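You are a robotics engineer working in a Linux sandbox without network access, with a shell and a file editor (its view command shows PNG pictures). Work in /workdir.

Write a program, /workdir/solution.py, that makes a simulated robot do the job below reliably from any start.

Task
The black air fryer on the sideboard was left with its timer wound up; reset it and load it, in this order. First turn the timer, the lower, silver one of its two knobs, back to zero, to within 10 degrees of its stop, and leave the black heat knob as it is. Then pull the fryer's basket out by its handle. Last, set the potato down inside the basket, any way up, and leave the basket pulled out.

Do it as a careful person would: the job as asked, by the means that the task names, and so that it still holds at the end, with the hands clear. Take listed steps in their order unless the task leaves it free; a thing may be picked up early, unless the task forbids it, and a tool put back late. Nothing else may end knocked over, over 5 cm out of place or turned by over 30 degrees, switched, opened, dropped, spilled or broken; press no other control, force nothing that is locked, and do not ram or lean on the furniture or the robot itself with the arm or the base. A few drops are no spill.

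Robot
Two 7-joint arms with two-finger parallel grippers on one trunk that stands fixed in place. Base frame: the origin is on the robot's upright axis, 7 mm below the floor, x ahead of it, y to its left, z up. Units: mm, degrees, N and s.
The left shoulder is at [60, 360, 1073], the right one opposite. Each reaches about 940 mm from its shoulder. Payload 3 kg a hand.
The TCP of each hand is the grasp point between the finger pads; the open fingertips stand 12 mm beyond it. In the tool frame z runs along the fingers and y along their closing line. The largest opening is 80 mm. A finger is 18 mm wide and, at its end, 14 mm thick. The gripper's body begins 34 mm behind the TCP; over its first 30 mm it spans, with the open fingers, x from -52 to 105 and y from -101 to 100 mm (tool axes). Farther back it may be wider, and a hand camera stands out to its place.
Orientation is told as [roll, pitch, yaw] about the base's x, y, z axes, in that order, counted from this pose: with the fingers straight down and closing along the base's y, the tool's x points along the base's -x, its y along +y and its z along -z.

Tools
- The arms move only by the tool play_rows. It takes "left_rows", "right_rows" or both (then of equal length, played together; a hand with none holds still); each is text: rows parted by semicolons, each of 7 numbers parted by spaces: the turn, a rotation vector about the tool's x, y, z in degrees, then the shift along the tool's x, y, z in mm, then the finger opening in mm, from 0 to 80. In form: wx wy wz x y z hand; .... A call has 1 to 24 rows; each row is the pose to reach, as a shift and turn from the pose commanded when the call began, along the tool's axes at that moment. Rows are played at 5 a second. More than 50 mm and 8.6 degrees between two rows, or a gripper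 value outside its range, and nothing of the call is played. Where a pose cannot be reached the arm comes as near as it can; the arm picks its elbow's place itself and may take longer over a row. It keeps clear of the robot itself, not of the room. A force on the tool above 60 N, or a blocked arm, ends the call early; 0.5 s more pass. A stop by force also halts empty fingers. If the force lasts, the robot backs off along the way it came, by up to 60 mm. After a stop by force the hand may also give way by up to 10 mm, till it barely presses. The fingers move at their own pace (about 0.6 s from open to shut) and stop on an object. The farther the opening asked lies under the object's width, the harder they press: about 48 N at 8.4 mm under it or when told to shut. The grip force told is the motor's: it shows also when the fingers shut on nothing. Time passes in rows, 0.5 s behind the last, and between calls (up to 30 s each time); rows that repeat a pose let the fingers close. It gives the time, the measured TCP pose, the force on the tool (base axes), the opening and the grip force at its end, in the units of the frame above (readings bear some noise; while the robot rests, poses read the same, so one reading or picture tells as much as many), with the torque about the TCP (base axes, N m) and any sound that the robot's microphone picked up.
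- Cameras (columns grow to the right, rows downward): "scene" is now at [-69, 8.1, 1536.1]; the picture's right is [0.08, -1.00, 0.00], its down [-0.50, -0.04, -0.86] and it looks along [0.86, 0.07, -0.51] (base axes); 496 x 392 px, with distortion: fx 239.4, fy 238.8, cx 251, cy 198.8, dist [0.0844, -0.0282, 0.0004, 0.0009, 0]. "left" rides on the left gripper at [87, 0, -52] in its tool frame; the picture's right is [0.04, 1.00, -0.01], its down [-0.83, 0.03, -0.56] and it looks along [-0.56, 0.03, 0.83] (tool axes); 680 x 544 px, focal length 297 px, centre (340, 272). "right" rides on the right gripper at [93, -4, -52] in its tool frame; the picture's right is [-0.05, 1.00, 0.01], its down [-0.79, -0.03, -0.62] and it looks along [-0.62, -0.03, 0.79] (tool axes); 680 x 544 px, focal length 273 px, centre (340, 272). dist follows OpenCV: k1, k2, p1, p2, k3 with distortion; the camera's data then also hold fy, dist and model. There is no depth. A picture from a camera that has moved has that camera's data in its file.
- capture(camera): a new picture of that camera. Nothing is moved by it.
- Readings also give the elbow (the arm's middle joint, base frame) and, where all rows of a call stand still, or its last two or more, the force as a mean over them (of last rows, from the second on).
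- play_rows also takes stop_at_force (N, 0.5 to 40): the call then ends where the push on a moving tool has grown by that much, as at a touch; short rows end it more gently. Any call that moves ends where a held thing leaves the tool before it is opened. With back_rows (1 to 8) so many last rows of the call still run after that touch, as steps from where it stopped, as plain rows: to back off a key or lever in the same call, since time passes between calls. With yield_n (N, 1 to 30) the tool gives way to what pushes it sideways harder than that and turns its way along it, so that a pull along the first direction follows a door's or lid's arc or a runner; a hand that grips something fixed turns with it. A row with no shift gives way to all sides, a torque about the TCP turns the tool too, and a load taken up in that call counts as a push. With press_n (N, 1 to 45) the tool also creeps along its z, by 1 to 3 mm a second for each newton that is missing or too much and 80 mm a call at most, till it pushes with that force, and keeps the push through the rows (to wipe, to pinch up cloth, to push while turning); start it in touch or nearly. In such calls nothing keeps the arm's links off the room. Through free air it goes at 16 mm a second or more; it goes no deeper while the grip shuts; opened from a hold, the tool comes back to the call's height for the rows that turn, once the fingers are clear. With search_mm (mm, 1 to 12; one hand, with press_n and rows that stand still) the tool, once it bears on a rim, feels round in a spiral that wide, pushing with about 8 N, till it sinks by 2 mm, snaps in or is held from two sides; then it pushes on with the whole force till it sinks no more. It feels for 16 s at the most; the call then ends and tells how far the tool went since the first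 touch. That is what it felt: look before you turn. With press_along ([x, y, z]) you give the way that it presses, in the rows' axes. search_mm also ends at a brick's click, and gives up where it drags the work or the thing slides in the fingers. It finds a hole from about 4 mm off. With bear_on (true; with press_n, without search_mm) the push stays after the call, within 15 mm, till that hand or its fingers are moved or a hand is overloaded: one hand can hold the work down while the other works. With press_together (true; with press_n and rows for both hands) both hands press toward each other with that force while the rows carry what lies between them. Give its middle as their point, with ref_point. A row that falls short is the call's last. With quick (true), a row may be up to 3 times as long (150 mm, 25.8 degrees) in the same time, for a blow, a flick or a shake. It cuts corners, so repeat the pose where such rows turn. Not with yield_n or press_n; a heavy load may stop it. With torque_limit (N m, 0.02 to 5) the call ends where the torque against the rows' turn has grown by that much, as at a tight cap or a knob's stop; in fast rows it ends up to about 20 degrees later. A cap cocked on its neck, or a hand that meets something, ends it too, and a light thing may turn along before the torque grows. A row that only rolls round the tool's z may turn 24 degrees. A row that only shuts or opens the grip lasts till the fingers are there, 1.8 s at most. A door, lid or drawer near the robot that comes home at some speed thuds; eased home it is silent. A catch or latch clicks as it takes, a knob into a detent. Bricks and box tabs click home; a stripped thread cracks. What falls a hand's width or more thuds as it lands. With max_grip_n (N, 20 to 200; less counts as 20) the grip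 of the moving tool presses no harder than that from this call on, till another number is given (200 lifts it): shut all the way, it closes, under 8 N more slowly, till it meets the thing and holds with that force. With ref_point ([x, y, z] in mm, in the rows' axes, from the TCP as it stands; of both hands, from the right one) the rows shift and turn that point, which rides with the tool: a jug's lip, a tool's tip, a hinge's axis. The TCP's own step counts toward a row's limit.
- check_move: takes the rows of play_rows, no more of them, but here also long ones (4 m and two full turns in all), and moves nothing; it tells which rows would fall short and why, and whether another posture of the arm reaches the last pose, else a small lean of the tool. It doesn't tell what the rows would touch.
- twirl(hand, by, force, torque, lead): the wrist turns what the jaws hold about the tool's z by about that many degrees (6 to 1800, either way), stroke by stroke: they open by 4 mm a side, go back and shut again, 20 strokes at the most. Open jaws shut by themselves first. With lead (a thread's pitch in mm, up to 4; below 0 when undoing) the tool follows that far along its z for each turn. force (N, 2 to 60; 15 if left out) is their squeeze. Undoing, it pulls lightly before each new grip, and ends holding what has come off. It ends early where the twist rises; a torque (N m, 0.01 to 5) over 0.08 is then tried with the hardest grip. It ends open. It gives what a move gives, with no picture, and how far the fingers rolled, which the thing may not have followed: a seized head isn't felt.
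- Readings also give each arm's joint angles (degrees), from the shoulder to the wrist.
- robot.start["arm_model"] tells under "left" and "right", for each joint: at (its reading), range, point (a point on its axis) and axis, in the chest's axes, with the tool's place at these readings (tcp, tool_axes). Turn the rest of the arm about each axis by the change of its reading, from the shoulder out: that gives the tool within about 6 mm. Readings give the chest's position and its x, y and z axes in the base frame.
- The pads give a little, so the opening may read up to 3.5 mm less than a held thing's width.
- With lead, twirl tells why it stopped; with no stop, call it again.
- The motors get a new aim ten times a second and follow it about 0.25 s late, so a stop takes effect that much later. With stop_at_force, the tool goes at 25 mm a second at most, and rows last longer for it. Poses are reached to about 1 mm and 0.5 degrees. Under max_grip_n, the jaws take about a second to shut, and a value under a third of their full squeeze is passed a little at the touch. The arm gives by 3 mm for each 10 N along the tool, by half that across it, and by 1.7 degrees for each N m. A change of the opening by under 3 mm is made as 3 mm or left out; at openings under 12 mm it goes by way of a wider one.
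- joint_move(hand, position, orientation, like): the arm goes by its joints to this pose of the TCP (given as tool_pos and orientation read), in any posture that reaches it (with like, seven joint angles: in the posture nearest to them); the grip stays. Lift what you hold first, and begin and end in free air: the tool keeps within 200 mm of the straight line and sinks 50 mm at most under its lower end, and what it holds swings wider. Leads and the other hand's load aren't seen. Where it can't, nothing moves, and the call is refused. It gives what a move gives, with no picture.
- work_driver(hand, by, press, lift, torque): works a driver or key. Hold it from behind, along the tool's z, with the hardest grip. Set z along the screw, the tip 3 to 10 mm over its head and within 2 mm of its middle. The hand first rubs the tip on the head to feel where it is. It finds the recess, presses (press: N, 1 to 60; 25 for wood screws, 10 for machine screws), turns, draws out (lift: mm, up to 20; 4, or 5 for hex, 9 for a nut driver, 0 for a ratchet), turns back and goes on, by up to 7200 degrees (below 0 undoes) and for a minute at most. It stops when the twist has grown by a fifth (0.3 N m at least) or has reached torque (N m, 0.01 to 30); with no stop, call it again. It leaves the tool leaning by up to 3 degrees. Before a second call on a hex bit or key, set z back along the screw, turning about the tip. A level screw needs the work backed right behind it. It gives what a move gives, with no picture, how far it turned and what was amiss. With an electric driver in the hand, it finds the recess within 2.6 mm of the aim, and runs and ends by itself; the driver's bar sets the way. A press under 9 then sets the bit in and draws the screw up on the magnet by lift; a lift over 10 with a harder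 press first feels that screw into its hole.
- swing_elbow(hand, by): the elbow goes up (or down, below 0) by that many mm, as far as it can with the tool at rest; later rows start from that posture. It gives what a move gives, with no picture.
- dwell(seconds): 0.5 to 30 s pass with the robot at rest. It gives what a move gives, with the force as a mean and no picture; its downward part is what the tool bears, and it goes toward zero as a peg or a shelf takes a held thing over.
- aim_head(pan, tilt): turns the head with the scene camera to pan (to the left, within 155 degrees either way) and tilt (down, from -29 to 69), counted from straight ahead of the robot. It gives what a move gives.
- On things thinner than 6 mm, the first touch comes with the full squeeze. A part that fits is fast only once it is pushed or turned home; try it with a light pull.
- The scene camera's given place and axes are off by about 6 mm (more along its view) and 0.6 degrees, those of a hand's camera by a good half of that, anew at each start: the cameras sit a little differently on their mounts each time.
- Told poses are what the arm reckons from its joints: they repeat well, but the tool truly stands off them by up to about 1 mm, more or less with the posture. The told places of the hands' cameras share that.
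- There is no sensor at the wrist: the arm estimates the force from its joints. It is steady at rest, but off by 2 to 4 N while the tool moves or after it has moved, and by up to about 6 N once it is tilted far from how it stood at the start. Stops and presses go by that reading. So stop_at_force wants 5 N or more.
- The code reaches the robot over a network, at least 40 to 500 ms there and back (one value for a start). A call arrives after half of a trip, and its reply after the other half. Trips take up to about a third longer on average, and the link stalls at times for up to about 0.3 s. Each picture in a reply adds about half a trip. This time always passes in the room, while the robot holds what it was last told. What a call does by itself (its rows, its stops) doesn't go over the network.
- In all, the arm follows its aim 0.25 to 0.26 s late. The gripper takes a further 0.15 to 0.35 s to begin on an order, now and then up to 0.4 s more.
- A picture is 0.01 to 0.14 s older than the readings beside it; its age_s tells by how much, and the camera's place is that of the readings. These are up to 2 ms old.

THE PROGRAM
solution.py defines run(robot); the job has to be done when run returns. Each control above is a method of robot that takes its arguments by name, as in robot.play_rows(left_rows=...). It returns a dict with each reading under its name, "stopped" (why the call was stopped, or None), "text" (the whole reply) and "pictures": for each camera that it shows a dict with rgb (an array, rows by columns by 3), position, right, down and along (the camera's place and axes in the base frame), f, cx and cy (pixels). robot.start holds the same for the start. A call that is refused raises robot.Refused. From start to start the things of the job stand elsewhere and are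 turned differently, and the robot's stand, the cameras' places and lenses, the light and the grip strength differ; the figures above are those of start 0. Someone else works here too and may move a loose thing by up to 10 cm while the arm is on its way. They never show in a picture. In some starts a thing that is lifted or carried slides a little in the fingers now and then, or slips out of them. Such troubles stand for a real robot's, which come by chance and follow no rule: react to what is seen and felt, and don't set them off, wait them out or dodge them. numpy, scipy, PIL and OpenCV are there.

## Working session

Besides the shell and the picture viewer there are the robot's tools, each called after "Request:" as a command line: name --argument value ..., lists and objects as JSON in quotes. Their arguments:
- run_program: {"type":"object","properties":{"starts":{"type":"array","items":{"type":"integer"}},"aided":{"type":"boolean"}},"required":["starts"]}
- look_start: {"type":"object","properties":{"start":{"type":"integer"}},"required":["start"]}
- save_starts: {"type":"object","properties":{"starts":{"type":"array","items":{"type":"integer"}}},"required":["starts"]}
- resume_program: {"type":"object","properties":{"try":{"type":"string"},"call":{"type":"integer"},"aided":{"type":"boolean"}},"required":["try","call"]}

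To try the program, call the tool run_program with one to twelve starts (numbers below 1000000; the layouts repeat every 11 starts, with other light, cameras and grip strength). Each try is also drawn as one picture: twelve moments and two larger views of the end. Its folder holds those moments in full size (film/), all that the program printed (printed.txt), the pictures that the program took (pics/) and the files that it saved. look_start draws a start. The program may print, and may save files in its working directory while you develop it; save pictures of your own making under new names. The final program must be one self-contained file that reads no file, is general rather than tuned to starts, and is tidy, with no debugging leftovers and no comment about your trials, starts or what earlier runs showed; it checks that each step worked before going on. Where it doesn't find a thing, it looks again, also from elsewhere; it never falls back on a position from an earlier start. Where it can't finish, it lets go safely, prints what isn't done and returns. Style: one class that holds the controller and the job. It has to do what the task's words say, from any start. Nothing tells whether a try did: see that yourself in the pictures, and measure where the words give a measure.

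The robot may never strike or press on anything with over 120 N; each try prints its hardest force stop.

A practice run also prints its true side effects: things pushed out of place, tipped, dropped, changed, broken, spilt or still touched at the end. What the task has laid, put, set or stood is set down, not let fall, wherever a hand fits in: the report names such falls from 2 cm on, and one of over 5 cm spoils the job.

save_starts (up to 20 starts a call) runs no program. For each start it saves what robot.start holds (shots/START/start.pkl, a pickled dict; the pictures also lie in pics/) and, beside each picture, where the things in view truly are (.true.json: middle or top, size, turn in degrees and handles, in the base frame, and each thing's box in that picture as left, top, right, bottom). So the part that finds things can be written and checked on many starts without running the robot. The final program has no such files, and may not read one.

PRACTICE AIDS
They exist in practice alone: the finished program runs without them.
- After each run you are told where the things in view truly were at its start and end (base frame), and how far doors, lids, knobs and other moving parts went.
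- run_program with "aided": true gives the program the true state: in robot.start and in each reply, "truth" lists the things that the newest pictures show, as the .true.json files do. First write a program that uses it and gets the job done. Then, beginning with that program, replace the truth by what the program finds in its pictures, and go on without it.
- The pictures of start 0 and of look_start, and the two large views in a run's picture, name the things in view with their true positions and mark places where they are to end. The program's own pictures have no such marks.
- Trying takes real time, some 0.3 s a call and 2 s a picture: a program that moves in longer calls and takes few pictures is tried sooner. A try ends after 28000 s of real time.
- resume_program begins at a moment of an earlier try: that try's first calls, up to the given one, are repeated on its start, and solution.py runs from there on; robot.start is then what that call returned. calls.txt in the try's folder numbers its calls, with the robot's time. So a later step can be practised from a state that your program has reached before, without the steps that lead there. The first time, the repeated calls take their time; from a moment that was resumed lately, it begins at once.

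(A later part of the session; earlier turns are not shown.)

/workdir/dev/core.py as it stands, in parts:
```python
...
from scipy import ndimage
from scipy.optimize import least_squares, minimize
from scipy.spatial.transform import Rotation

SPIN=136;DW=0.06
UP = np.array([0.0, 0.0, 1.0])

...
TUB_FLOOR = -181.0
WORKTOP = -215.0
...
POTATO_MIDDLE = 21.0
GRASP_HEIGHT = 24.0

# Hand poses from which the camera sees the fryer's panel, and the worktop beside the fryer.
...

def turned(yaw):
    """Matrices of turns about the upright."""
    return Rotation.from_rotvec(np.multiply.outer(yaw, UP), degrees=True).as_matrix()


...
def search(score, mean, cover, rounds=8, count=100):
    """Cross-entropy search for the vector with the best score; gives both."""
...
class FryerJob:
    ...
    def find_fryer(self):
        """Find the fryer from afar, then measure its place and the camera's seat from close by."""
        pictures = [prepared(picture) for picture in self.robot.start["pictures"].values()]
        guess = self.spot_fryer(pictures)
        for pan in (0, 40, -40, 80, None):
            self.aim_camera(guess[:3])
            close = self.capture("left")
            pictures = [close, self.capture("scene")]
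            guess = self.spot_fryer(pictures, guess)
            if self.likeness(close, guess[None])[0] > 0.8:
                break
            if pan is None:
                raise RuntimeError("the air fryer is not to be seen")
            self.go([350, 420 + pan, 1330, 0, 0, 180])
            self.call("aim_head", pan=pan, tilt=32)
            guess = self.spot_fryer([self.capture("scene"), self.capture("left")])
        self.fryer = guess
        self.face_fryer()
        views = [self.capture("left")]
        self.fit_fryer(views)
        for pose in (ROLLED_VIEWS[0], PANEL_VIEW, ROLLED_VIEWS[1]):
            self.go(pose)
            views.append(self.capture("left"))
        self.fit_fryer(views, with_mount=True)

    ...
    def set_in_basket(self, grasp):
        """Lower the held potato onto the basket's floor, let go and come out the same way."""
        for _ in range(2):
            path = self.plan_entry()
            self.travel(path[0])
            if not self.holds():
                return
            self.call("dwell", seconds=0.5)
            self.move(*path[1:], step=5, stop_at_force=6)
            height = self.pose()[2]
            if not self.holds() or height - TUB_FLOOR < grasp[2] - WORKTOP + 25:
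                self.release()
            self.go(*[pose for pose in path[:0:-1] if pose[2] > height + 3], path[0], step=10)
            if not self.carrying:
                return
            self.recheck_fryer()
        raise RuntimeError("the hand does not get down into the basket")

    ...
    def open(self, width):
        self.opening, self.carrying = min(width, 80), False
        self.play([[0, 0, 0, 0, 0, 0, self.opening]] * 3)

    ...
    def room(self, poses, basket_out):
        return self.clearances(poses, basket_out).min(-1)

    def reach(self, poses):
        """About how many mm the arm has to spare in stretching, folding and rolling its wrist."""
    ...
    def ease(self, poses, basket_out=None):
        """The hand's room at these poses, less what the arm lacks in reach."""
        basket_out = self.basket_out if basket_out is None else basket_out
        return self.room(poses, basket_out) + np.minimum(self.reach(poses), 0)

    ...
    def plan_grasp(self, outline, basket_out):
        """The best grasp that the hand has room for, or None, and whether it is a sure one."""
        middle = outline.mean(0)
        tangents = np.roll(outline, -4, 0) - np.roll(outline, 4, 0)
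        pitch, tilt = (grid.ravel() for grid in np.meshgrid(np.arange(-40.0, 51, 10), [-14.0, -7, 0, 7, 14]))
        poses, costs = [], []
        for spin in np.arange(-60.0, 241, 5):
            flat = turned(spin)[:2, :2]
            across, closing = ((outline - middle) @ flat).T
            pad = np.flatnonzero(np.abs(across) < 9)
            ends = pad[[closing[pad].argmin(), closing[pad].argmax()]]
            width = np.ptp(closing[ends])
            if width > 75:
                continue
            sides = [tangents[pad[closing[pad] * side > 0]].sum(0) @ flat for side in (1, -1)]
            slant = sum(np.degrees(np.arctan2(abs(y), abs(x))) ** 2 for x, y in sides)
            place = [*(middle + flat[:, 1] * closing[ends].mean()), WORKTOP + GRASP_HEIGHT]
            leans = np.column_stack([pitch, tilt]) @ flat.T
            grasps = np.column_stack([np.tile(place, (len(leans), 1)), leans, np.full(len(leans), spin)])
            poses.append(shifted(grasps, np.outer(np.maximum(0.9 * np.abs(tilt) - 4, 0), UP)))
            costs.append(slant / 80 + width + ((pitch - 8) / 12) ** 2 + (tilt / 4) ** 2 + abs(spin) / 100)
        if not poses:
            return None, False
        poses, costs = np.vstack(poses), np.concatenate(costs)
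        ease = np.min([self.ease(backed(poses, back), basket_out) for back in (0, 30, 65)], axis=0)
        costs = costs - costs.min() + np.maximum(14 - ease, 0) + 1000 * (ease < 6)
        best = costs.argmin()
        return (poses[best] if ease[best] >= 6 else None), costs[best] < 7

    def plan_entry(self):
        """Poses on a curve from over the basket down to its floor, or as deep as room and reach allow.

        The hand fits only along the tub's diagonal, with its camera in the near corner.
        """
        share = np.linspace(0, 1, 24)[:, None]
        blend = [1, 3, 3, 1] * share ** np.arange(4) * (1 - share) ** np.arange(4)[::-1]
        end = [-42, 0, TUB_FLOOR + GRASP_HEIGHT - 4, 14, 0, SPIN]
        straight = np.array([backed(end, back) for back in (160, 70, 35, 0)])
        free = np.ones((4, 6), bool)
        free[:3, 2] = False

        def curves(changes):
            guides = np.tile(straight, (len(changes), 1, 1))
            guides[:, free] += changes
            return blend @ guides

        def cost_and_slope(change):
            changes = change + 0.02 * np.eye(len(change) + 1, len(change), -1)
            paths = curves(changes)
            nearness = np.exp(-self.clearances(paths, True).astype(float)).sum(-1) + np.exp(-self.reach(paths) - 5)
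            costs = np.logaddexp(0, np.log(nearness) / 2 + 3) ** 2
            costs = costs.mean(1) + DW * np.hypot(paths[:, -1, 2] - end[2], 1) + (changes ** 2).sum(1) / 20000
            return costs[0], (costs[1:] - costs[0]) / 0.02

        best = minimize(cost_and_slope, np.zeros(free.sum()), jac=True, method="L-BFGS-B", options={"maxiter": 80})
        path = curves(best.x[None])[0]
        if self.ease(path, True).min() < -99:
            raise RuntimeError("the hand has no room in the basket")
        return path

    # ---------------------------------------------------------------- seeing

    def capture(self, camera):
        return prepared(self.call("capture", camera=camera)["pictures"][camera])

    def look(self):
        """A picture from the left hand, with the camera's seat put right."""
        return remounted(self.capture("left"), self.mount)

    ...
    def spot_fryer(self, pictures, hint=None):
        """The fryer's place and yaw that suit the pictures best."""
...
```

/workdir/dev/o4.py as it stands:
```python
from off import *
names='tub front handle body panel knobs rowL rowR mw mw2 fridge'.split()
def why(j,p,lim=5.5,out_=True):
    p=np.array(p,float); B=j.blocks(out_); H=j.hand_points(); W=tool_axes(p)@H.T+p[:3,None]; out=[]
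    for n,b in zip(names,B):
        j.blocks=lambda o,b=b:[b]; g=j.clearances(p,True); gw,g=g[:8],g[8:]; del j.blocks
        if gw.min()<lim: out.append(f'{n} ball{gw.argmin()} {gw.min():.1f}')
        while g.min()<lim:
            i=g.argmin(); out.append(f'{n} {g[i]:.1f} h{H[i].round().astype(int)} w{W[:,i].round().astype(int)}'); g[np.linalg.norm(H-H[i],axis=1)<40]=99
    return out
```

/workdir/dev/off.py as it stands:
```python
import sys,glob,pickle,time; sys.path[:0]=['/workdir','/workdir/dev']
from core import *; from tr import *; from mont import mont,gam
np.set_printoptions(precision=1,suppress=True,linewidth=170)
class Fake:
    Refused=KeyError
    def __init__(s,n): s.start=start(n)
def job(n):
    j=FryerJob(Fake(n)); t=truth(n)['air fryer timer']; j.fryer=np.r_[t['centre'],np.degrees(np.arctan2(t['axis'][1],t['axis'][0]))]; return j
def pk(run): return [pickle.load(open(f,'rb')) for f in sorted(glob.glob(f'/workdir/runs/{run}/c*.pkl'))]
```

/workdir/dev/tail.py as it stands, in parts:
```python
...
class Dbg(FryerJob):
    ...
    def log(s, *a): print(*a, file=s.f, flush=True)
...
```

```bash
cd /workdir/dev; python3 - <<'E'
s=open('core.py').read()
a=s.index('    def plan_entry(self):'); b=s.index('    # ---------------------------------------------------------------- seeing')
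s=s[:a]+'''    def plan_entry(self):
        """The way down into the basket, bent to the arm's reach and as deep as there is room."""
        heights = np.linspace(ENTRY[0, 2], ENTRY[-1, 2], 30)
        guides = np.column_stack([np.interp(-heights, -ENTRY[:, 2], values) for values in ENTRY.T])
        path, bend = [], np.zeros(6)
        for guide in guides:
            def score(poses):
                return np.minimum(self.ease(poses, True), 6) - ((poses - guide - 0.8 * bend) ** 2).sum(1) / 40

            pose = search(score, guide + bend, np.diag([2.0, 2, 0, 1.5, 1.5, 1.5]) ** 2, 10, 80)[0]
            if self.ease(pose, True) < 2:
                break
            path.append(pose)
            bend = pose - guide
        if not path or path[-1][2] > TUB_FLOOR + GRASP_HEIGHT + LONGEST_DROP:
            raise RuntimeError("the hand has no room in the basket")
        return np.array(path)

'''+s[b:]
s=s.replace("SPIN=136;DW=0.06\n","").replace("import least_squares, minimize","import least_squares")
s=s.replace("GRASP_HEIGHT = 24.0\n","GRASP_HEIGHT = 25.0\nLONGEST_DROP = 30.0  # where the hand gets no deeper\n")
s=s.replace('''

def turned(yaw):''','''
# The hand fits into the open basket only along its diagonal, with the camera in the near corner.
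ENTRY = np.array([[-61.5, 4.5, -15, 31, 2.5, 136], [-42.5, 6.5, -65, 28.5, 4, 132], [-27.5, 6.5, -95, 32, 7.5, 139],
                  [-24, 7.5, -118, 31.5, 5, 141.5], [-31.5, 0, -140, 24.5, 1.5, 137], [-41, -0.5, -162, 14.5, 1, 136.5]])


def turned(yaw):''')
s=s.replace("grasp[2] - WORKTOP + 25","grasp[2] - WORKTOP + LONGEST_DROP")
s=s.replace('''            close = self.capture("left")
            pictures = [close, self.capture("scene")]
            guess = self.spot_fryer(pictures, guess)
            if self.likeness(close, guess[None])[0] > 0.8:
                break
''','''            pictures += [self.capture("scene"), self.capture("left")]
            guess = self.spot_fryer(pictures[-2:], guess)
            likeness = [self.likeness(picture, guess[None])[0] for picture in pictures]
            if likeness[-1] > 0.55 and max(likeness[:-1]) > 0.6 and max(likeness) > 0.82:
                break
''').replace('''            guess = self.spot_fryer([self.capture("scene"), self.capture("left")])
''','''            pictures = [self.capture("scene"), self.capture("left")]
            guess = self.spot_fryer(pictures)
''')
open('core.py','w').write(s)
E
cat > o8.py <<'E'
from o4 import *; import core
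for n in (11,12,13,15,17):
    j=job(n); j.basket_out=j.carrying=True; t=time.time(); p=j.plan_entry(); t=time.time()-t
    q=np.vstack([np.linspace(a,b,6) for a,b in zip(p,p[1:])]); r=j.room(q,True)
    print(n%11,'t %.1f min %.1f at %.0f end %.1f reach %.1f'%(t,r.min(),q[r.argmin(),2],r[-1],j.reach(q).min()),p[0],p[-1])
    if n==11: print(np.c_[p,j.room(p,True),j.reach(p)][1::2])
E
python3 o8.py
```

```text
0 t 0.6 min 2.5 at -130 end 3.2 reach -2.1 [-61.5   4.5 -15.   31.    2.5 136. ] [ -33.2   -1.4 -136.7   29.8   -2.   141.5]
[[ -59.6    4.7  -20.1   30.7    2.7  135.6   14.    12.3]
 [ -55.7    5.1  -30.2   30.2    3.   134.8   10.8    9. ]
 [ -51.9    5.5  -40.3   29.7    3.3  134.     9.1    5.6]
 [ -48.     5.9  -50.5   29.2    3.6  133.2   10.4    2.1]
 [ -44.2    6.3  -60.6   28.7    3.9  132.4    8.3   -1.6]
 [ -39.5    6.5  -70.8   30.     4.2  133.     7.5   -1.4]
 [ -34.9    6.6  -80.9   32.     4.5  136.4    6.    -0. ]
 [ -28.8    5.   -91.    34.     4.6  139.2    6.9   -0.9]
 [ -26.1    6.1 -101.2   34.2    4.4  141.5    7.4   -1.4]
 [ -25.     6.6 -111.3   33.9    4.   142.3    8.1   -2.1]
 [ -26.9    5.9 -121.4   32.3    1.4  142.8    7.1   -1.1]
 [ -31.8   -0.1 -131.6   30.9   -0.4  141.6    3.9    0. ]]
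1 t 0.6 min 5.9 at -82 end 6.3 reach 116.1 [-61.5   4.5 -15.   31.    2.5 136. ] [ -41.    -0.5 -162.    14.5    1.   136.5]
2 t 0.6 min 5.9 at -82 end 6.3 reach 5.7 [-61.5   4.5 -15.   31.    2.5 136. ] [ -41.    -0.5 -162.    14.5    1.   136.5]
4 t 0.6 min 3.9 at -162 end 3.9 reach -0.6 [-61.5   4.5 -15.   31.    2.5 136. ] [ -43.2   -2.2 -162.    17.2   -2.2  136.2]
6 t 0.6 min 5.9 at -82 end 6.2 reach -0.2 [-61.5   4.5 -15.   31.    2.5 136. ] [ -41.2   -0.6 -162.    15.6    0.7  136.7]
```

```bash
cd /workdir; sed -i 's/((pitch - 8) \/ 12) \*\* 2 + (tilt \/ 4) \*\* 2 + abs(spin) \/ 100)/(pitch \/ 12) ** 2 + (tilt \/ 4) ** 2 + abs(spin - 90) \/ 100)/' dev/core.py; cat dev/core.py dev/tail.py > solution.py
cat > dev/sh.sh <<'E'
#!/bin/bash
# short log: sh.sh RUN [from-pattern]
sed -n "/${2:-<< survey}/,\$p" /workdir/runs/$1/log.txt | sed '/>> slide_basket/,/<< slide_basket/{/slide_basket\|!!/!d}' | grep -v "capture\|plan_route \[array" | sed -E "s/array|np.float(32|64)|'outline', |stopped in row|\(left hand\): |the force on the tool|'stop_at_force'|basket_out//g; s/ +/ /g; s/ q \[[^]]*\]//" | cut -c1-${3:-135}
E
chmod +x dev/sh.sh
```

```text
(no output)
```

Request:
run_program --starts '[20,22,12,14]'

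```text
start 20: the program ran to its end; ended at 154 s after 73 calls; force stops 0; side effects: none; picture: runs/015_start20/film.png
truly, at the start (base frame, mm): air fryer timer middle [785.0, -126.0, 1076.0], turned to 119.0 degrees (shut 0.0, open 270.0); air fryer basket middle [856.0, -130.0, 950.0], slid to 0.0 (shut 0.0, open 200.0); potato middle [694.0, 186.0, 881.0], turned 55.0 degrees; microwave power dial middle [672.0, 432.0, 1119.0], turned to 180.0 degrees (shut 0.0, open 180.0); air fryer heat dial middle [788.0, -127.0, 1136.0], turned to 150.0 degrees (shut 0.0, open 180.0); microwave timer middle [672.0, 432.0, 1011.0], turned to 0.0 degrees (shut 0.0, open 240.0); soda bottle cap middle [923.0, 275.0, 1169.0], turned -43.0 degrees
truly, at the end (base frame, mm): air fryer timer middle [785.0, -126.0, 1076.0], turned to 0.7 degrees (shut 0.0, open 270.0); air fryer basket middle [657.0, -120.0, 950.0], slid to 200.0 (shut 0.0, open 200.0); potato middle [755.0, -109.0, 915.0], turned 19.0 degrees; air fryer top [736.0, -124.0, 895.0], turned -93.0 degrees; air fryer heat dial middle [788.0, -126.0, 1136.0], turned to 150.0 degrees (shut 0.0, open 180.0); filter basket middle [891.0, 83.0, 1076.0], turned -89.0 degrees; microwave power dial middle [672.0, 432.0, 1119.0], turned to 180.0 degrees (shut 0.0, open 180.0); soda bottle cap middle [923.0, 275.0, 1169.0], turned -43.0 degrees; freezer door middle [510.0, -686.0, 1421.0], turned to 0.0 degrees (shut 0.0, open 100.0); microwave timer middle [672.0, 432.0, 1011.0], turned to 0.0 degrees (shut 0.0, open 240.0); coffee carafe middle [883.0, 82.0, 954.0], turned -89.0 degrees; lace runner middle [696.0, 244.0, 839.0], its own corners [[617.0, 950.0, 861.0], [641.0, -267.0,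 618.0], [771.0, -264.0, 618.0], [747.0, 953.0, 861.0]], 92% lying open; coffee maker switch middle [832.0, 31.0, 875.0], slid to -0.0 (shut 0.0, open 4.0)
truly, parts that move: air fryer timer turns from 0 (shut) to 270 (open) degrees: 119 at the start, 0.7 to 119 on the way, 0.7 at the end; air fryer basket slides from 0 (shut) to 200 (open) mm: 0 at the start, 0 to 200 on the way, 200 at the end; microwave power dial turns from 0 (shut) to 180 (open) degrees: 180 at the start, 180 to 180 on the way, 180 at the end; air fryer heat dial turns from 0 (shut) to 180 (open) degrees: 150 at the start, 150 to 150 on the way, 150 at the end; microwave timer turns from 0 (shut) to 240 (open) degrees: 0 at the start, 0 to 0 on the way, 0 at the end; freezer door turns from 0 (shut) to 100 (open) degrees: 0 at the start, 0 to 0 on the way, 0 at the end; coffee maker switch slides from 0 (shut) to 4 (open) mm: -0 at the start, -0 to -0 on the way, -0 at the end; cutlery drawer slides from 0 (shut) to 340 (open) mm: 0 at the start, 0 to 0 on the way, 0 at the end
Done: turning the timer to zero, pulling the basket out, setting the potato in the basket

start 22: the program ran to its end; ended at 165 s after 73 calls; force stops 0; side effects: none; picture: runs/015_start22/film.png
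truly, at the start (base frame, mm): air fryer timer middle [866.0, -90.0, 1082.0], turned to 119.0 degrees (shut 0.0, open 270.0); air fryer basket middle [936.0, -102.0, 956.0], slid to 0.0 (shut 0.0, open 200.0); potato middle [822.0, 186.0, 885.0], turned -41.0 degrees; toucan magnet middle [510.0, -439.0, 1512.0], turned -95.0 degrees; flower magnet middle [511.0, -434.0, 1589.0], turned -95.0 degrees; blue plate magnet middle [503.0, -516.0, 1525.0], turned -95.0 degrees; leaf magnet middle [504.0, -503.0, 1588.0], turned -95.0 degrees; freezer door middle [529.0, -614.0, 1427.0], turned to 0.0 degrees (shut 0.0, open 100.0); microwave power dial middle [818.0, 478.0, 1125.0], turned to 180.0 degrees (shut 0.0, open 180.0)
truly, at the end (base frame, mm): air fryer timer middle [866.0, -90.0, 1082.0], turned to 1.2 degrees (shut 0.0, open 270.0); air fryer basket middle [739.0, -69.0, 956.0], slid to 200.0 (shut 0.0, open 200.0); potato middle [849.0, -69.0, 920.0], turned 33.0 degrees; air fryer top [817.0, -82.0, 901.0], turned -99.0 degrees; strawberry magnet middle [509.0, -453.0, 1443.0], turned -95.0 degrees; sunflower magnet middle [503.0, -516.0, 1460.0], turned -95.0 degrees; toucan magnet middle [510.0, -439.0, 1512.0], turned -95.0 degrees; air fryer heat dial middle [869.0, -91.0, 1142.0], turned to 150.0 degrees (shut 0.0, open 180.0); blue plate magnet middle [503.0, -516.0, 1525.0], turned -95.0 degrees; flower magnet middle [511.0, -434.0, 1589.0], turned -95.0 degrees; leaf magnet middle [504.0, -503.0, 1588.0], turned -95.0 degrees; freezer door middle [529.0, -614.0, 1427.0], turned to 0.0 degrees (shut 0.0, open 100.0); filter basket middle [995.0, 106.0, 1082.0], turned -95.0 degrees; microwave power dial middle [818.0, 478.0, 1125.0], turned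 to 180.0 degrees (shut 0.0, open 180.0); microwave timer middle [818.0, 478.0, 1017.0], turned to 0.0 degrees (shut 0.0, open 240.0); coffee carafe middle [988.0, 106.0, 956.0], turned -95.0 degrees
truly, parts that move: air fryer timer turns from 0 (shut) to 270 (open) degrees: 119 at the start, 1.2 to 119 on the way, 1.2 at the end; air fryer basket slides from 0 (shut) to 200 (open) mm: 0 at the start, 0 to 200 on the way, 200 at the end; freezer door turns from 0 (shut) to 100 (open) degrees: 0 at the start, 0 to 0 on the way, 0 at the end; microwave power dial turns from 0 (shut) to 180 (open) degrees: 180 at the start, 180 to 180 on the way, 180 at the end; air fryer heat dial turns from 0 (shut) to 180 (open) degrees: 150 at the start, 150 to 150 on the way, 150 at the end; coffee maker switch slides from 0 (shut) to 4 (open) mm: -0 at the start, -0 to -0 on the way, -0 at the end; microwave timer turns from 0 (shut) to 240 (open) degrees: 0 at the start, 0 to 0 on the way, 0 at the end; cutlery drawer slides from 0 (shut) to 340 (open) mm: 0 at the start, 0 to 0 on the way, 0 at the end
Done: turning the timer to zero, pulling the basket out, setting the potato in the basket

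start 12: the program ran to its end; ended at 126 s after 64 calls; force stops 0; side effects: none; picture: runs/015_start12/film.png
truly, at the start (base frame, mm): air fryer timer middle [627.0, 427.0, 1068.0], turned to 118.9 degrees (shut 0.0, open 270.0); air fryer basket middle [685.0, 470.0, 942.0], slid to 0.0 (shut 0.0, open 200.0); potato middle [295.0, 674.0, 871.0], turned 128.0 degrees; air fryer heat dial middle [630.0, 429.0, 1128.0], turned to 150.0 degrees (shut 0.0, open 180.0); filter basket middle [575.0, 656.0, 1068.0], turned -49.0 degrees; soda bottle cap middle [496.0, 781.0, 1160.0], turned -92.0 degrees; coffee carafe middle [569.0, 651.0, 945.0], turned -49.0 degrees; air fryer middle [752.0, 521.0, 1025.0], turned -53.0 degrees; coffee maker tank middle [663.0, 733.0, 1068.0], turned -49.0 degrees; soda bottle middle [496.0, 781.0, 1009.0], turned -92.0 degrees; coffee maker switch middle [562.0, 578.0, 867.0], slid to -0.0 (shut 0.0, open 4.0); coffee maker middle [611.0, 687.0, 935.0], turned -49.0 degrees
truly, at the end (base frame, mm): air fryer timer middle [627.0, 427.0, 1068.0], turned to 0.1 degrees (shut 0.0, open 270.0); air fryer basket middle [551.0, 370.0, 942.0], slid to 167.4 (shut 0.0, open 200.0); potato middle [379.0, 593.0, 871.0], turned 129.0 degrees; air fryer top [614.0, 417.0, 887.0], turned -53.0 degrees; air fryer heat dial middle [630.0, 429.0, 1128.0], turned to 150.0 degrees (shut 0.0, open 180.0); filter basket middle [575.0, 656.0, 1068.0], turned -49.0 degrees; microwave power dial middle [182.0, 784.0, 1111.0], turned to 180.0 degrees (shut 0.0, open 180.0); microwave timer middle [182.0, 784.0, 1003.0], turned to 0.0 degrees (shut 0.0, open 240.0); coffee carafe middle [569.0, 651.0, 945.0], turned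 -49.0 degrees; lace runner middle [322.0, 654.0, 831.0], its own corners [[-192.0, 1146.0, 853.0], [607.0, 227.0, 610.0], [705.0, 313.0, 610.0], [-94.0, 1231.0, 853.0]], 92% lying open; coffee maker switch middle [562.0, 578.0, 867.0], slid to -0.0 (shut 0.0, open 4.0); soda bottle middle [496.0, 781.0, 1009.0], turned -92.0 degrees
truly, parts that move: air fryer timer turns from 0 (shut) to 270 (open) degrees: 118.9 at the start, 0.1 to 118.9 on the way, 0.1 at the end; air fryer basket slides from 0 (shut) to 200 (open) mm: 0 at the start, 0 to 167.4 on the way, 167.4 at the end; air fryer heat dial turns from 0 (shut) to 180 (open) degrees: 150 at the start, 150 to 150 on the way, 150 at the end; coffee maker switch slides from 0 (shut) to 4 (open) mm: -0 at the start, -0 to -0 on the way, -0 at the end; microwave power dial turns from 0 (shut) to 180 (open) degrees: 180 at the start, 180 to 180 on the way, 180 at the end; cutlery drawer slides from 0 (shut) to 340 (open) mm: 0 at the start, 0 to 0 on the way, 0 at the end; microwave timer turns from 0 (shut) to 240 (open) degrees: 0 at the start, 0 to 0 on the way, 0 at the end; microwave door turns from 0 (shut) to 100 (open) degrees: 0 at the start, 0 to 0 on the way, 0 at the end
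Cannot go on: the basket stuck 168 mm out
Not done: pulling the basket out, setting the potato in the basket

start 14: the program ran to its end; ended at 374 s after 165 calls; force stops 0; side effects: none; picture: runs/015_start14/film.png
truly, at the start (base frame, mm): air fryer timer middle [795.0, -127.0, 1079.0], turned to 118.9 degrees (shut 0.0, open 270.0); air fryer basket middle [866.0, -136.0, 953.0], slid to 0.0 (shut 0.0, open 200.0); potato middle [723.0, -83.0, 882.0], turned -141.0 degrees; freezer door middle [478.0, -663.0, 1424.0], turned to 0.0 degrees (shut 0.0, open 100.0); air fryer heat dial middle [799.0, -127.0, 1139.0], turned to 150.0 degrees (shut 0.0, open 180.0)
truly, at the end (base frame, mm): air fryer timer middle [795.0, -127.0, 1079.0], turned to 1.0 degrees (shut 0.0, open 270.0); air fryer basket middle [866.0, -136.0, 953.0], slid to 0.0 (shut 0.0, open 200.0); potato middle [723.0, -83.0, 882.0], turned -141.0 degrees; air fryer heat dial middle [799.0, -127.0, 1139.0], turned to 150.0 degrees (shut 0.0, open 180.0); filter basket middle [918.0, 73.0, 1079.0], turned -93.0 degrees; freezer door middle [478.0, -663.0, 1424.0], turned to 0.0 degrees (shut 0.0, open 100.0); microwave power dial middle [727.0, 439.0, 1122.0], turned to 180.0 degrees (shut 0.0, open 180.0); microwave timer middle [727.0, 439.0, 1014.0], turned to 0.0 degrees (shut 0.0, open 240.0); coffee carafe middle [910.0, 74.0, 957.0], turned -93.0 degrees; lace runner middle [736.0, 249.0, 842.0], its own corners [[713.0, 960.0, 864.0], [641.0, -256.0, 621.0], [771.0, -263.0, 621.0], [842.0, 952.0, 864.0]], 92% lying open; coffee maker switch middle [855.0, 27.0, 878.0], slid to -0.0 (shut 0.0, open 4.0)
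truly, parts that move: air fryer timer turns from 0 (shut) to 270 (open) degrees: 118.9 at the start, 1 to 118.9 on the way, 1 at the end; air fryer basket slides from 0 (shut) to 200 (open) mm: 0 at the start, 0 to 0 on the way, 0 at the end; freezer door turns from 0 (shut) to 100 (open) degrees: 0 at the start, 0 to 0 on the way, 0 at the end; air fryer heat dial turns from 0 (shut) to 180 (open) degrees: 150 at the start, 150 to 150 on the way, 150 at the end; coffee maker switch slides from 0 (shut) to 4 (open) mm: -0 at the start, -0 to -0 on the way, -0 at the end; cutlery drawer slides from 0 (shut) to 340 (open) mm: 0 at the start, 0 to 0 on the way, 0 at the end; microwave power dial turns from 0 (shut) to 180 (open) degrees: 180 at the start, 180 to 180 on the way, 180 at the end; microwave timer turns from 0 (shut) to 240 (open) degrees: 0 at the start, 0 to 0 on the way, 0 at the end
Cannot go on: the potato did not get into the basket
Not done: pulling the basket out, setting the potato in the basket
```

```bash
cd /workdir; dev/sh.sh 015_start22 '>> pick' | head -22; echo; dev/sh.sh 015_start20 '>> pick' | head -19; echo;  dev/sh.sh 015_start14 | head -16; echo; dev/sh.sh 015_start12 | head -22;  sed -n '/>> slide/,$p' runs/015_start12/log.txt | cut -c1-230 | grep -v capture
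```

```text
>> pick
 #52 play_ t110 [ -86.7 264.6 -124.7 -0.1 -0.2 45.2] F [ 0.1 -1.2 0. ] w 80.0 
<< spot_potato (([-88.9, 265.6]), ([65.1, 54.3])) 0.0s
 #54 play_ t114 [ -87.2 266.5 -190.4 -0.1 0.4 44.6] F [-0.1 0.8 -0.2] w 80.0 {: 6} 
 #55 play_ t117 [ -87.2 266. -189.9 0.2 0.4 44.6] F [-0.5 -0.3 0.1] w 55.9 {'max_grip_n': 40} 
 #56 play_ t119 [ -87.4 266. -164.8 -0.1 -0.3 45.1] F [-0.9 0.1 -1.4] w 55.9 
<< pick True 14.8s
>> set_in_basket
<< plan_entry [[ -61.5 4.5 -15. 31. 2.5 136. ] [ -33. -1.3 -136.7 29.7 -1.7 141.4]] (([15.9, 14. , 12.3, 10.8, 10.6, 9.1, 10.5, 10.4, 9
<< plan_route [[ -90.1 254.9 -143.9 -0.1 -0.3 45.1] [ -95.1 230.2 -17.3 31. 2.5 136. ] [ -61.5 4.5 -15. 31. 2.5 136. ]] 0.3s
 #57 play_ t125 [-72.4 72.4 -16. 31.1 2.7 135.9] F [-0.8 1.5 -1.2] w 55.9 
 #58 play_ t127 [-62.5 3.3 -16.2 31. 2.6 135.8] F [1.5 0.3 0. ] w 55.9 
 #59 dwell t128 [-62.5 3.7 -15.9 31.1 2.7 135.8] F [1.4 0.4 0.1] w 55.9 
 #60 play_ t133 [-36.8 6.3 -75.8 30.7 4.8 134.4] F [ 0. 0.6 -2.1] w 55.9 {: 6} 
 #61 play_ t139 [ -32.9 -1.5 -136.7 29.7 -1.7 141.5] F [-0.5 0.5 -1.3] w 55.9 {: 6} 
 #62 play_ t140 [ -32.7 -1.6 -136.5 29.7 -1.7 141.5] F [-0.3 0.5 -1.4] w 55.9 {: 6} 
 #63 play_ t141 [ -32.7 -1.6 -136.6 29.6 -1.6 141.5] F [-0.8 0.4 0.4] w 73.9 
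 #64 play_ t147 [-61.7 4.7 -15.3 31.1 2.3 135.9] F [-0. -0.3 -0.2] w 73.9 
 #65 play_ t148 [-61.6 5. -15. 31.2 2.3 136. ] F [ 0. -0.3 -0.2] w 73.9 
<< set_in_basket None 37.3s
 #66 play_ t149 [-61.6 4.9 -15. 31.2 2.3 136. ] F [ 0. -0.2 -0.2] w 80.0 
<< spot_potato (([8.5, 6. ]), ([ 57.7, 107.8])) 0.0s

>> pick
 #52 play_ t104 [-104.9 309.9 -125.2 0. 0.2 145.1] F [-1.3 -0.4 1.1] w 80.0 
<< spot_potato (([-104.1, 305.1]), ([53.4, 71.1])) 0.0s
 #54 play_ t107 [-105.1 308.8 -189.6 0. 0.2 145. ] F [ 0.7 -2.5 0.6] w 80.0 {: 6} 
 #55 play_ t109 [-105.1 308.8 -189.7 0. 0.2 145. ] F [ 0.9 -2.4 0.5] w 52.1 {'max_grip_n': 40} 
 #56 play_ t111 [-105.6 309. -165.2 0.1 -0.3 145. ] F [ 0. -2.7 -0.6] w 52.1 
<< pick True 15.2s
>> set_in_basket
<< plan_entry [[ -61.5 4.5 -15. 31. 2.5 136. ] [ -41. -0.5 -162. 14.5 1. 136.5]] (([15.9, 14. , 12.3, 10.8, 10.6, 9.1, 10.5, 10.4, 9. ,
 dtype=float32), ([48.2, 46.9, 45.5, 44.2, 42.7, 41.3, 39.8, 38.2, 36.7, 35.1, 33.5, 32.5, 31.5, 30.3, 29.2, 28. , 27.1, 27.7, 28.3, 28
<< plan_route [[-100.2 309.1 -160.5 0.1 -0.3 145. ] [ -82.6 189. -12.6 31. 2.5 136. ] [ -61.5 4.5 -15. 31. 2.5 136. ]] 0.4s
 #57 play_ t116 [-60.9 3.6 -15.5 30.7 2.7 136.2] F [ 1.4 -2.1 0. ] w 52.1 
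 #58 dwell t117 [-60.9 4. -15.4 30.7 2.7 136.2] F [ 1.4 -2. 0. ] w 52.1 
 #59 play_ t122 [-35. 7. -78.8 30.3 5.5 134.6] F [ 0.8 -4.8 -1. ] w 52.1 {: 6} 
 #60 play_ t128 [ -30.3 1.2 -139.7 24.9 1.6 137.4] F [-0.2 -2.9 -1.2] w 52.1 {: 6} 
 #61 play_ t130 [ -35.9 -0.5 -151.8 19.2 1.4 136.7] F [-1. -1.5 -1.2] w 52.1 {: 6} 7 changed by as much as was asked; the commanded pos
 #62 dwell t131 [ -36. 0.5 -151.8 18.2 1.1 136.7] F [-0.7 -0.1 0.5] w 52.1 
 #63 play_ t133 [ -36. 0.5 -151.8 18.2 1.1 136.7] F [-0.6 -0.1 1.4] w 70.1 
 #64 play_ t139 [-55.5 3.6 -31. 30.3 3.2 134.7] F [ 2. -1.5 -1.4] w 70.1 

<< survey_worktop None (([-123.0, 456.0, -215.0], [400, 1000, 130], 0, False), ([-101., 284.])) 3.4s
<< spot_potato (([-78.2, 30.9]), ([62.8, 84.3])) 0.0s
 #41 play_ t80 [-147.1 30.2 11.2 20.1 -0.5 -0. ] F [ 0.5 -0.6 -1.4] w 80.1 
<< spot_potato (([-78.5, 33.3]), ([63.1, 68.4])) 0.0s
<< plan_grasp (None, np.False_) 0.2s
<< plan_grasp (([ -78.1, 33.7, -190. , 21.2, -21.2, 135. ]), np.True_) ({'': False}, (14.888216), (93.42685441254685)) 0.2s
>> pick
 #43 play_ t86 [-100.9 57.5 -134.4 20.9 -21.5 134.8] F [ 0.3 -0.5 -1. ] w 80.1 
<< spot_potato (([97.8, 47. ]), ([66.2, 47.1])) 0.0s
<< pick False 5.8s
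<< spot_potato (([98.5, 48. ]), ([72.2, 46.5])) 0.0s
<< plan_route [[ -82.8 119.2 -12.2 20.9 -21.5 134.8] [-131. 53.4 119.2 22.9 -9.5 -12.5] [ -37.9 56.9 73.9 22.9 -9.5 -12.5]] 0.2s
 #46 play_ t92 [-126.4 58.3 106.7 22.8 -10.3 2.1] F [-0.5 -0.8 -1.4] w 80.1 
 #47 play_ t95 [-38.5 55.4 73.9 23. -9.3 -12.6] F [-1.2 -0.1 -1.1] w 80.1 
<< spot_potato (([-80.1, 33.5]), ([63.8, 66.8])) 0.0s
<< plan_route [[-120.5 102.8 72.8 23. -9.3 -12.6] [-131.2 68. 81. 19.8 -0.4 -0.3] [-149.7 33.2 10.8 19.8 -0.4 -0.3]] 0.2s

<< survey_worktop None (([-121.0, 460.0, -215.0], [400, 1000, 130], 0, False), ([-99., 286.])) 3.1s
<< spot_potato (([-117.1, 399.5]), ([63.6, 56.8])) 0.0s
 #34 play_ t61 [-183.8 395.8 11.5 19.7 -0.2 4.7] F [-0. -0.2 0. ] w 80.1 
<< spot_potato (([-116.1, 399.8]), ([62.9, 51. ])) 0.0s
<< plan_grasp (([-116.9, 401. , -190. , 8.7, 5. , 210. ]), np.False_) ({'': True}, (14.990491), (9.478234051601362)) 0.3s
<< plan_grasp (([-116.9, 401. , -190. , 8.7, 5. , 210. ]), np.False_) ({'': False}, (14.990491), (9.478234051601362)) 0.3s
>> pick
<< plan_route [[-149.1 336.2 8. 19.7 -0.2 4.7] [-138.5 340.3 -52.6 8.7 5. 210. ] [-126.6 395.4 -126. 8.7 5. 210. ]] 0.2s
 #36 play_ t67 [-141.3 339. -36.7 11.4 3.6 158.9] F [-0.6 -0. 1.3] w 80.1 
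 #37 play_ t70 [-127.4 395.1 -125.7 8.5 4.8 209.9] F [ 0. -1.3 0.2] w 80.1 
<< spot_potato (([-114.7, 399.3]), ([59.2, 64.6])) 0.0s
 #39 play_ t74 [-116.7 401.3 -190.6 8.5 4.8 209.9] F [ 0. -0.3 1.2] w 80.1 {: 6} 
 #40 play_ t76 [-116.7 401.3 -190.5 8.5 4.9 210. ] F [ 0. -0.3 1.1] w 58.8 {'max_grip_n': 40} 
 #41 play_ t78 [-119.3 399.9 -164.7 9.1 5.5 210. ] F [-0.2 -1. 0.1] w 58.8 
<< pick True 23.0s
>> set_aside
 #42 play_ t80 [ -98.5 285.8 -164.8 8.3 4.6 210.2] F [-0.5 -1. 0. ] w 58.8 
 #43 play_ t83 [ -98.5 285.5 -190.4 8.7 5.2 210.2] F [-0.7 -0.3 0.9] w 58.8 {: 5} 11 changed by as much as was asked; the commanded pos
 #44 play_ t84 [ -98.5 285.5 -190.4 8.7 5.2 210.2] F [-0.6 -0.4 0.7] w 77.0 
 #45 play_ t86 [-108.5 279.8 -126.6 8.7 5.2 210.3] F [-0.6 -0.9 0. ] w 77.0 
<< set_aside None 14.7s
 #46 play_ t87 [-108.5 279.8 -126.6 8.7 5.2 210.3] F [-0.8 -0.9 0.2] w 79.8 
>> slide_basket
<< plan_route [array([-220.,  120.,   70.,   20.,    0.,    0.])]  0.0s
  #51 play_ t97 [-220.   119.8   69.3   19.9    0.    -0.2] F [ 0.7 -0.3  0.6] w 79.8 q [  21  -58  -16  158  -30   68 -123]   
  #52 joint t100 [-220.1   29.9   19.5   89.1   12.     8.1] F [ 0.5 -1.6  1.1] w 79.8 q [ 17 -30  21 167 -91  76 -40]   
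  #53 play_ t101 [-129.8    0.6   70.9   65.     5.8    4.6] F [-0.3 -1.9  0. ] w 79.8 q [ 13 -29   1 151 -83  49 -69]   
<< fit_fryer None (array([ 626.6,  427.1, 1069.1,   37.3]), array([ 1.8,  1.8, -0. , -0.2,  0.3, -0.1])) 0.0s
  #55 play_ t104 [ -70.1   -0.1 -118.9   89.8    0.4    0.5] F [ 0.4 -2.2 -0.2] w 59.8 q [   7   10    6  150 -127   79  -16]   
  #56 play_ t107 [ -35.5   -0.3 -117.7   90.     0.1    0.1] F [ 0.3 -2.5  0.9] w 59.8 q [   5   12    4  146 -131   76  -16] {'stop_at_force': 8}  
  #57 play_ t108 [ -35.5    0.1 -117.7   90.     0.1    0.1] F [ 1.1 -1.6  2.1] w 29.7 q [   5   12    4  146 -132   76  -16] {'max_grip_n': 60}  
  #58 play_ t116 [-203.     0.4 -117.9   92.9   -0.4   -0.2] F [ 6.1 -1.   0.8] w 30.1 q [  19    5   18  162 -107   90  -13] {'stop_at_force': 40, 'yield_n': 8}  
  #59 play_ t118 [-203.     0.4 -117.9   93.2   -0.4   -0.2] F [ 2.2 -2.9  2.8] w 30.1 q [  19    6   18  162 -107   91  -13] {'stop_at_force': 7} stopped in row 3 (left hand): the force on the tool changed by as much as was asked
  #60 play_ t119 [-202.8   -0.1 -118.1   93.7   -1.2   -0.7] F [ 0.8 -3.1  0.2] w 59.8 q [  19    6   17  162 -108   92  -13]   
  #61 play_ t121 [-248.5    1.    39.4   93.6   -1.    -0.6] F [-0.1 -3.7  1. ] w 80.1 q [ 25 -32  18 168 -95  77 -41]   
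  #62 play_ t123 [-129.9   -0.    70.8   65.2    5.7    4.9] F [-0.9 -2.7  0.5] w 80.1 q [ 19 -29  -4 151 -85  51 -68]   
<< fit_fryer None (array([ 627. ,  427. , 1068.8,   37.4]), array([ 1.8,  1.8, -0. , -0.2,  0.3, -0.1])) 0.0s
!! slide_basket RuntimeError('the basket stuck 168 mm out')
>> withdraw
<< plan_route [array([-230.,  200.,  150.,   10.,    0.,    0.])]  0.0s
  #64 play_ t126 [-231.6  199.6  149.2   10.1   -0.1   -0.1] F [0.  0.7 0.8] w 80.1 q [  27  -66  -22  144  -28   93 -130]   
<< withdraw None  2.7s
```

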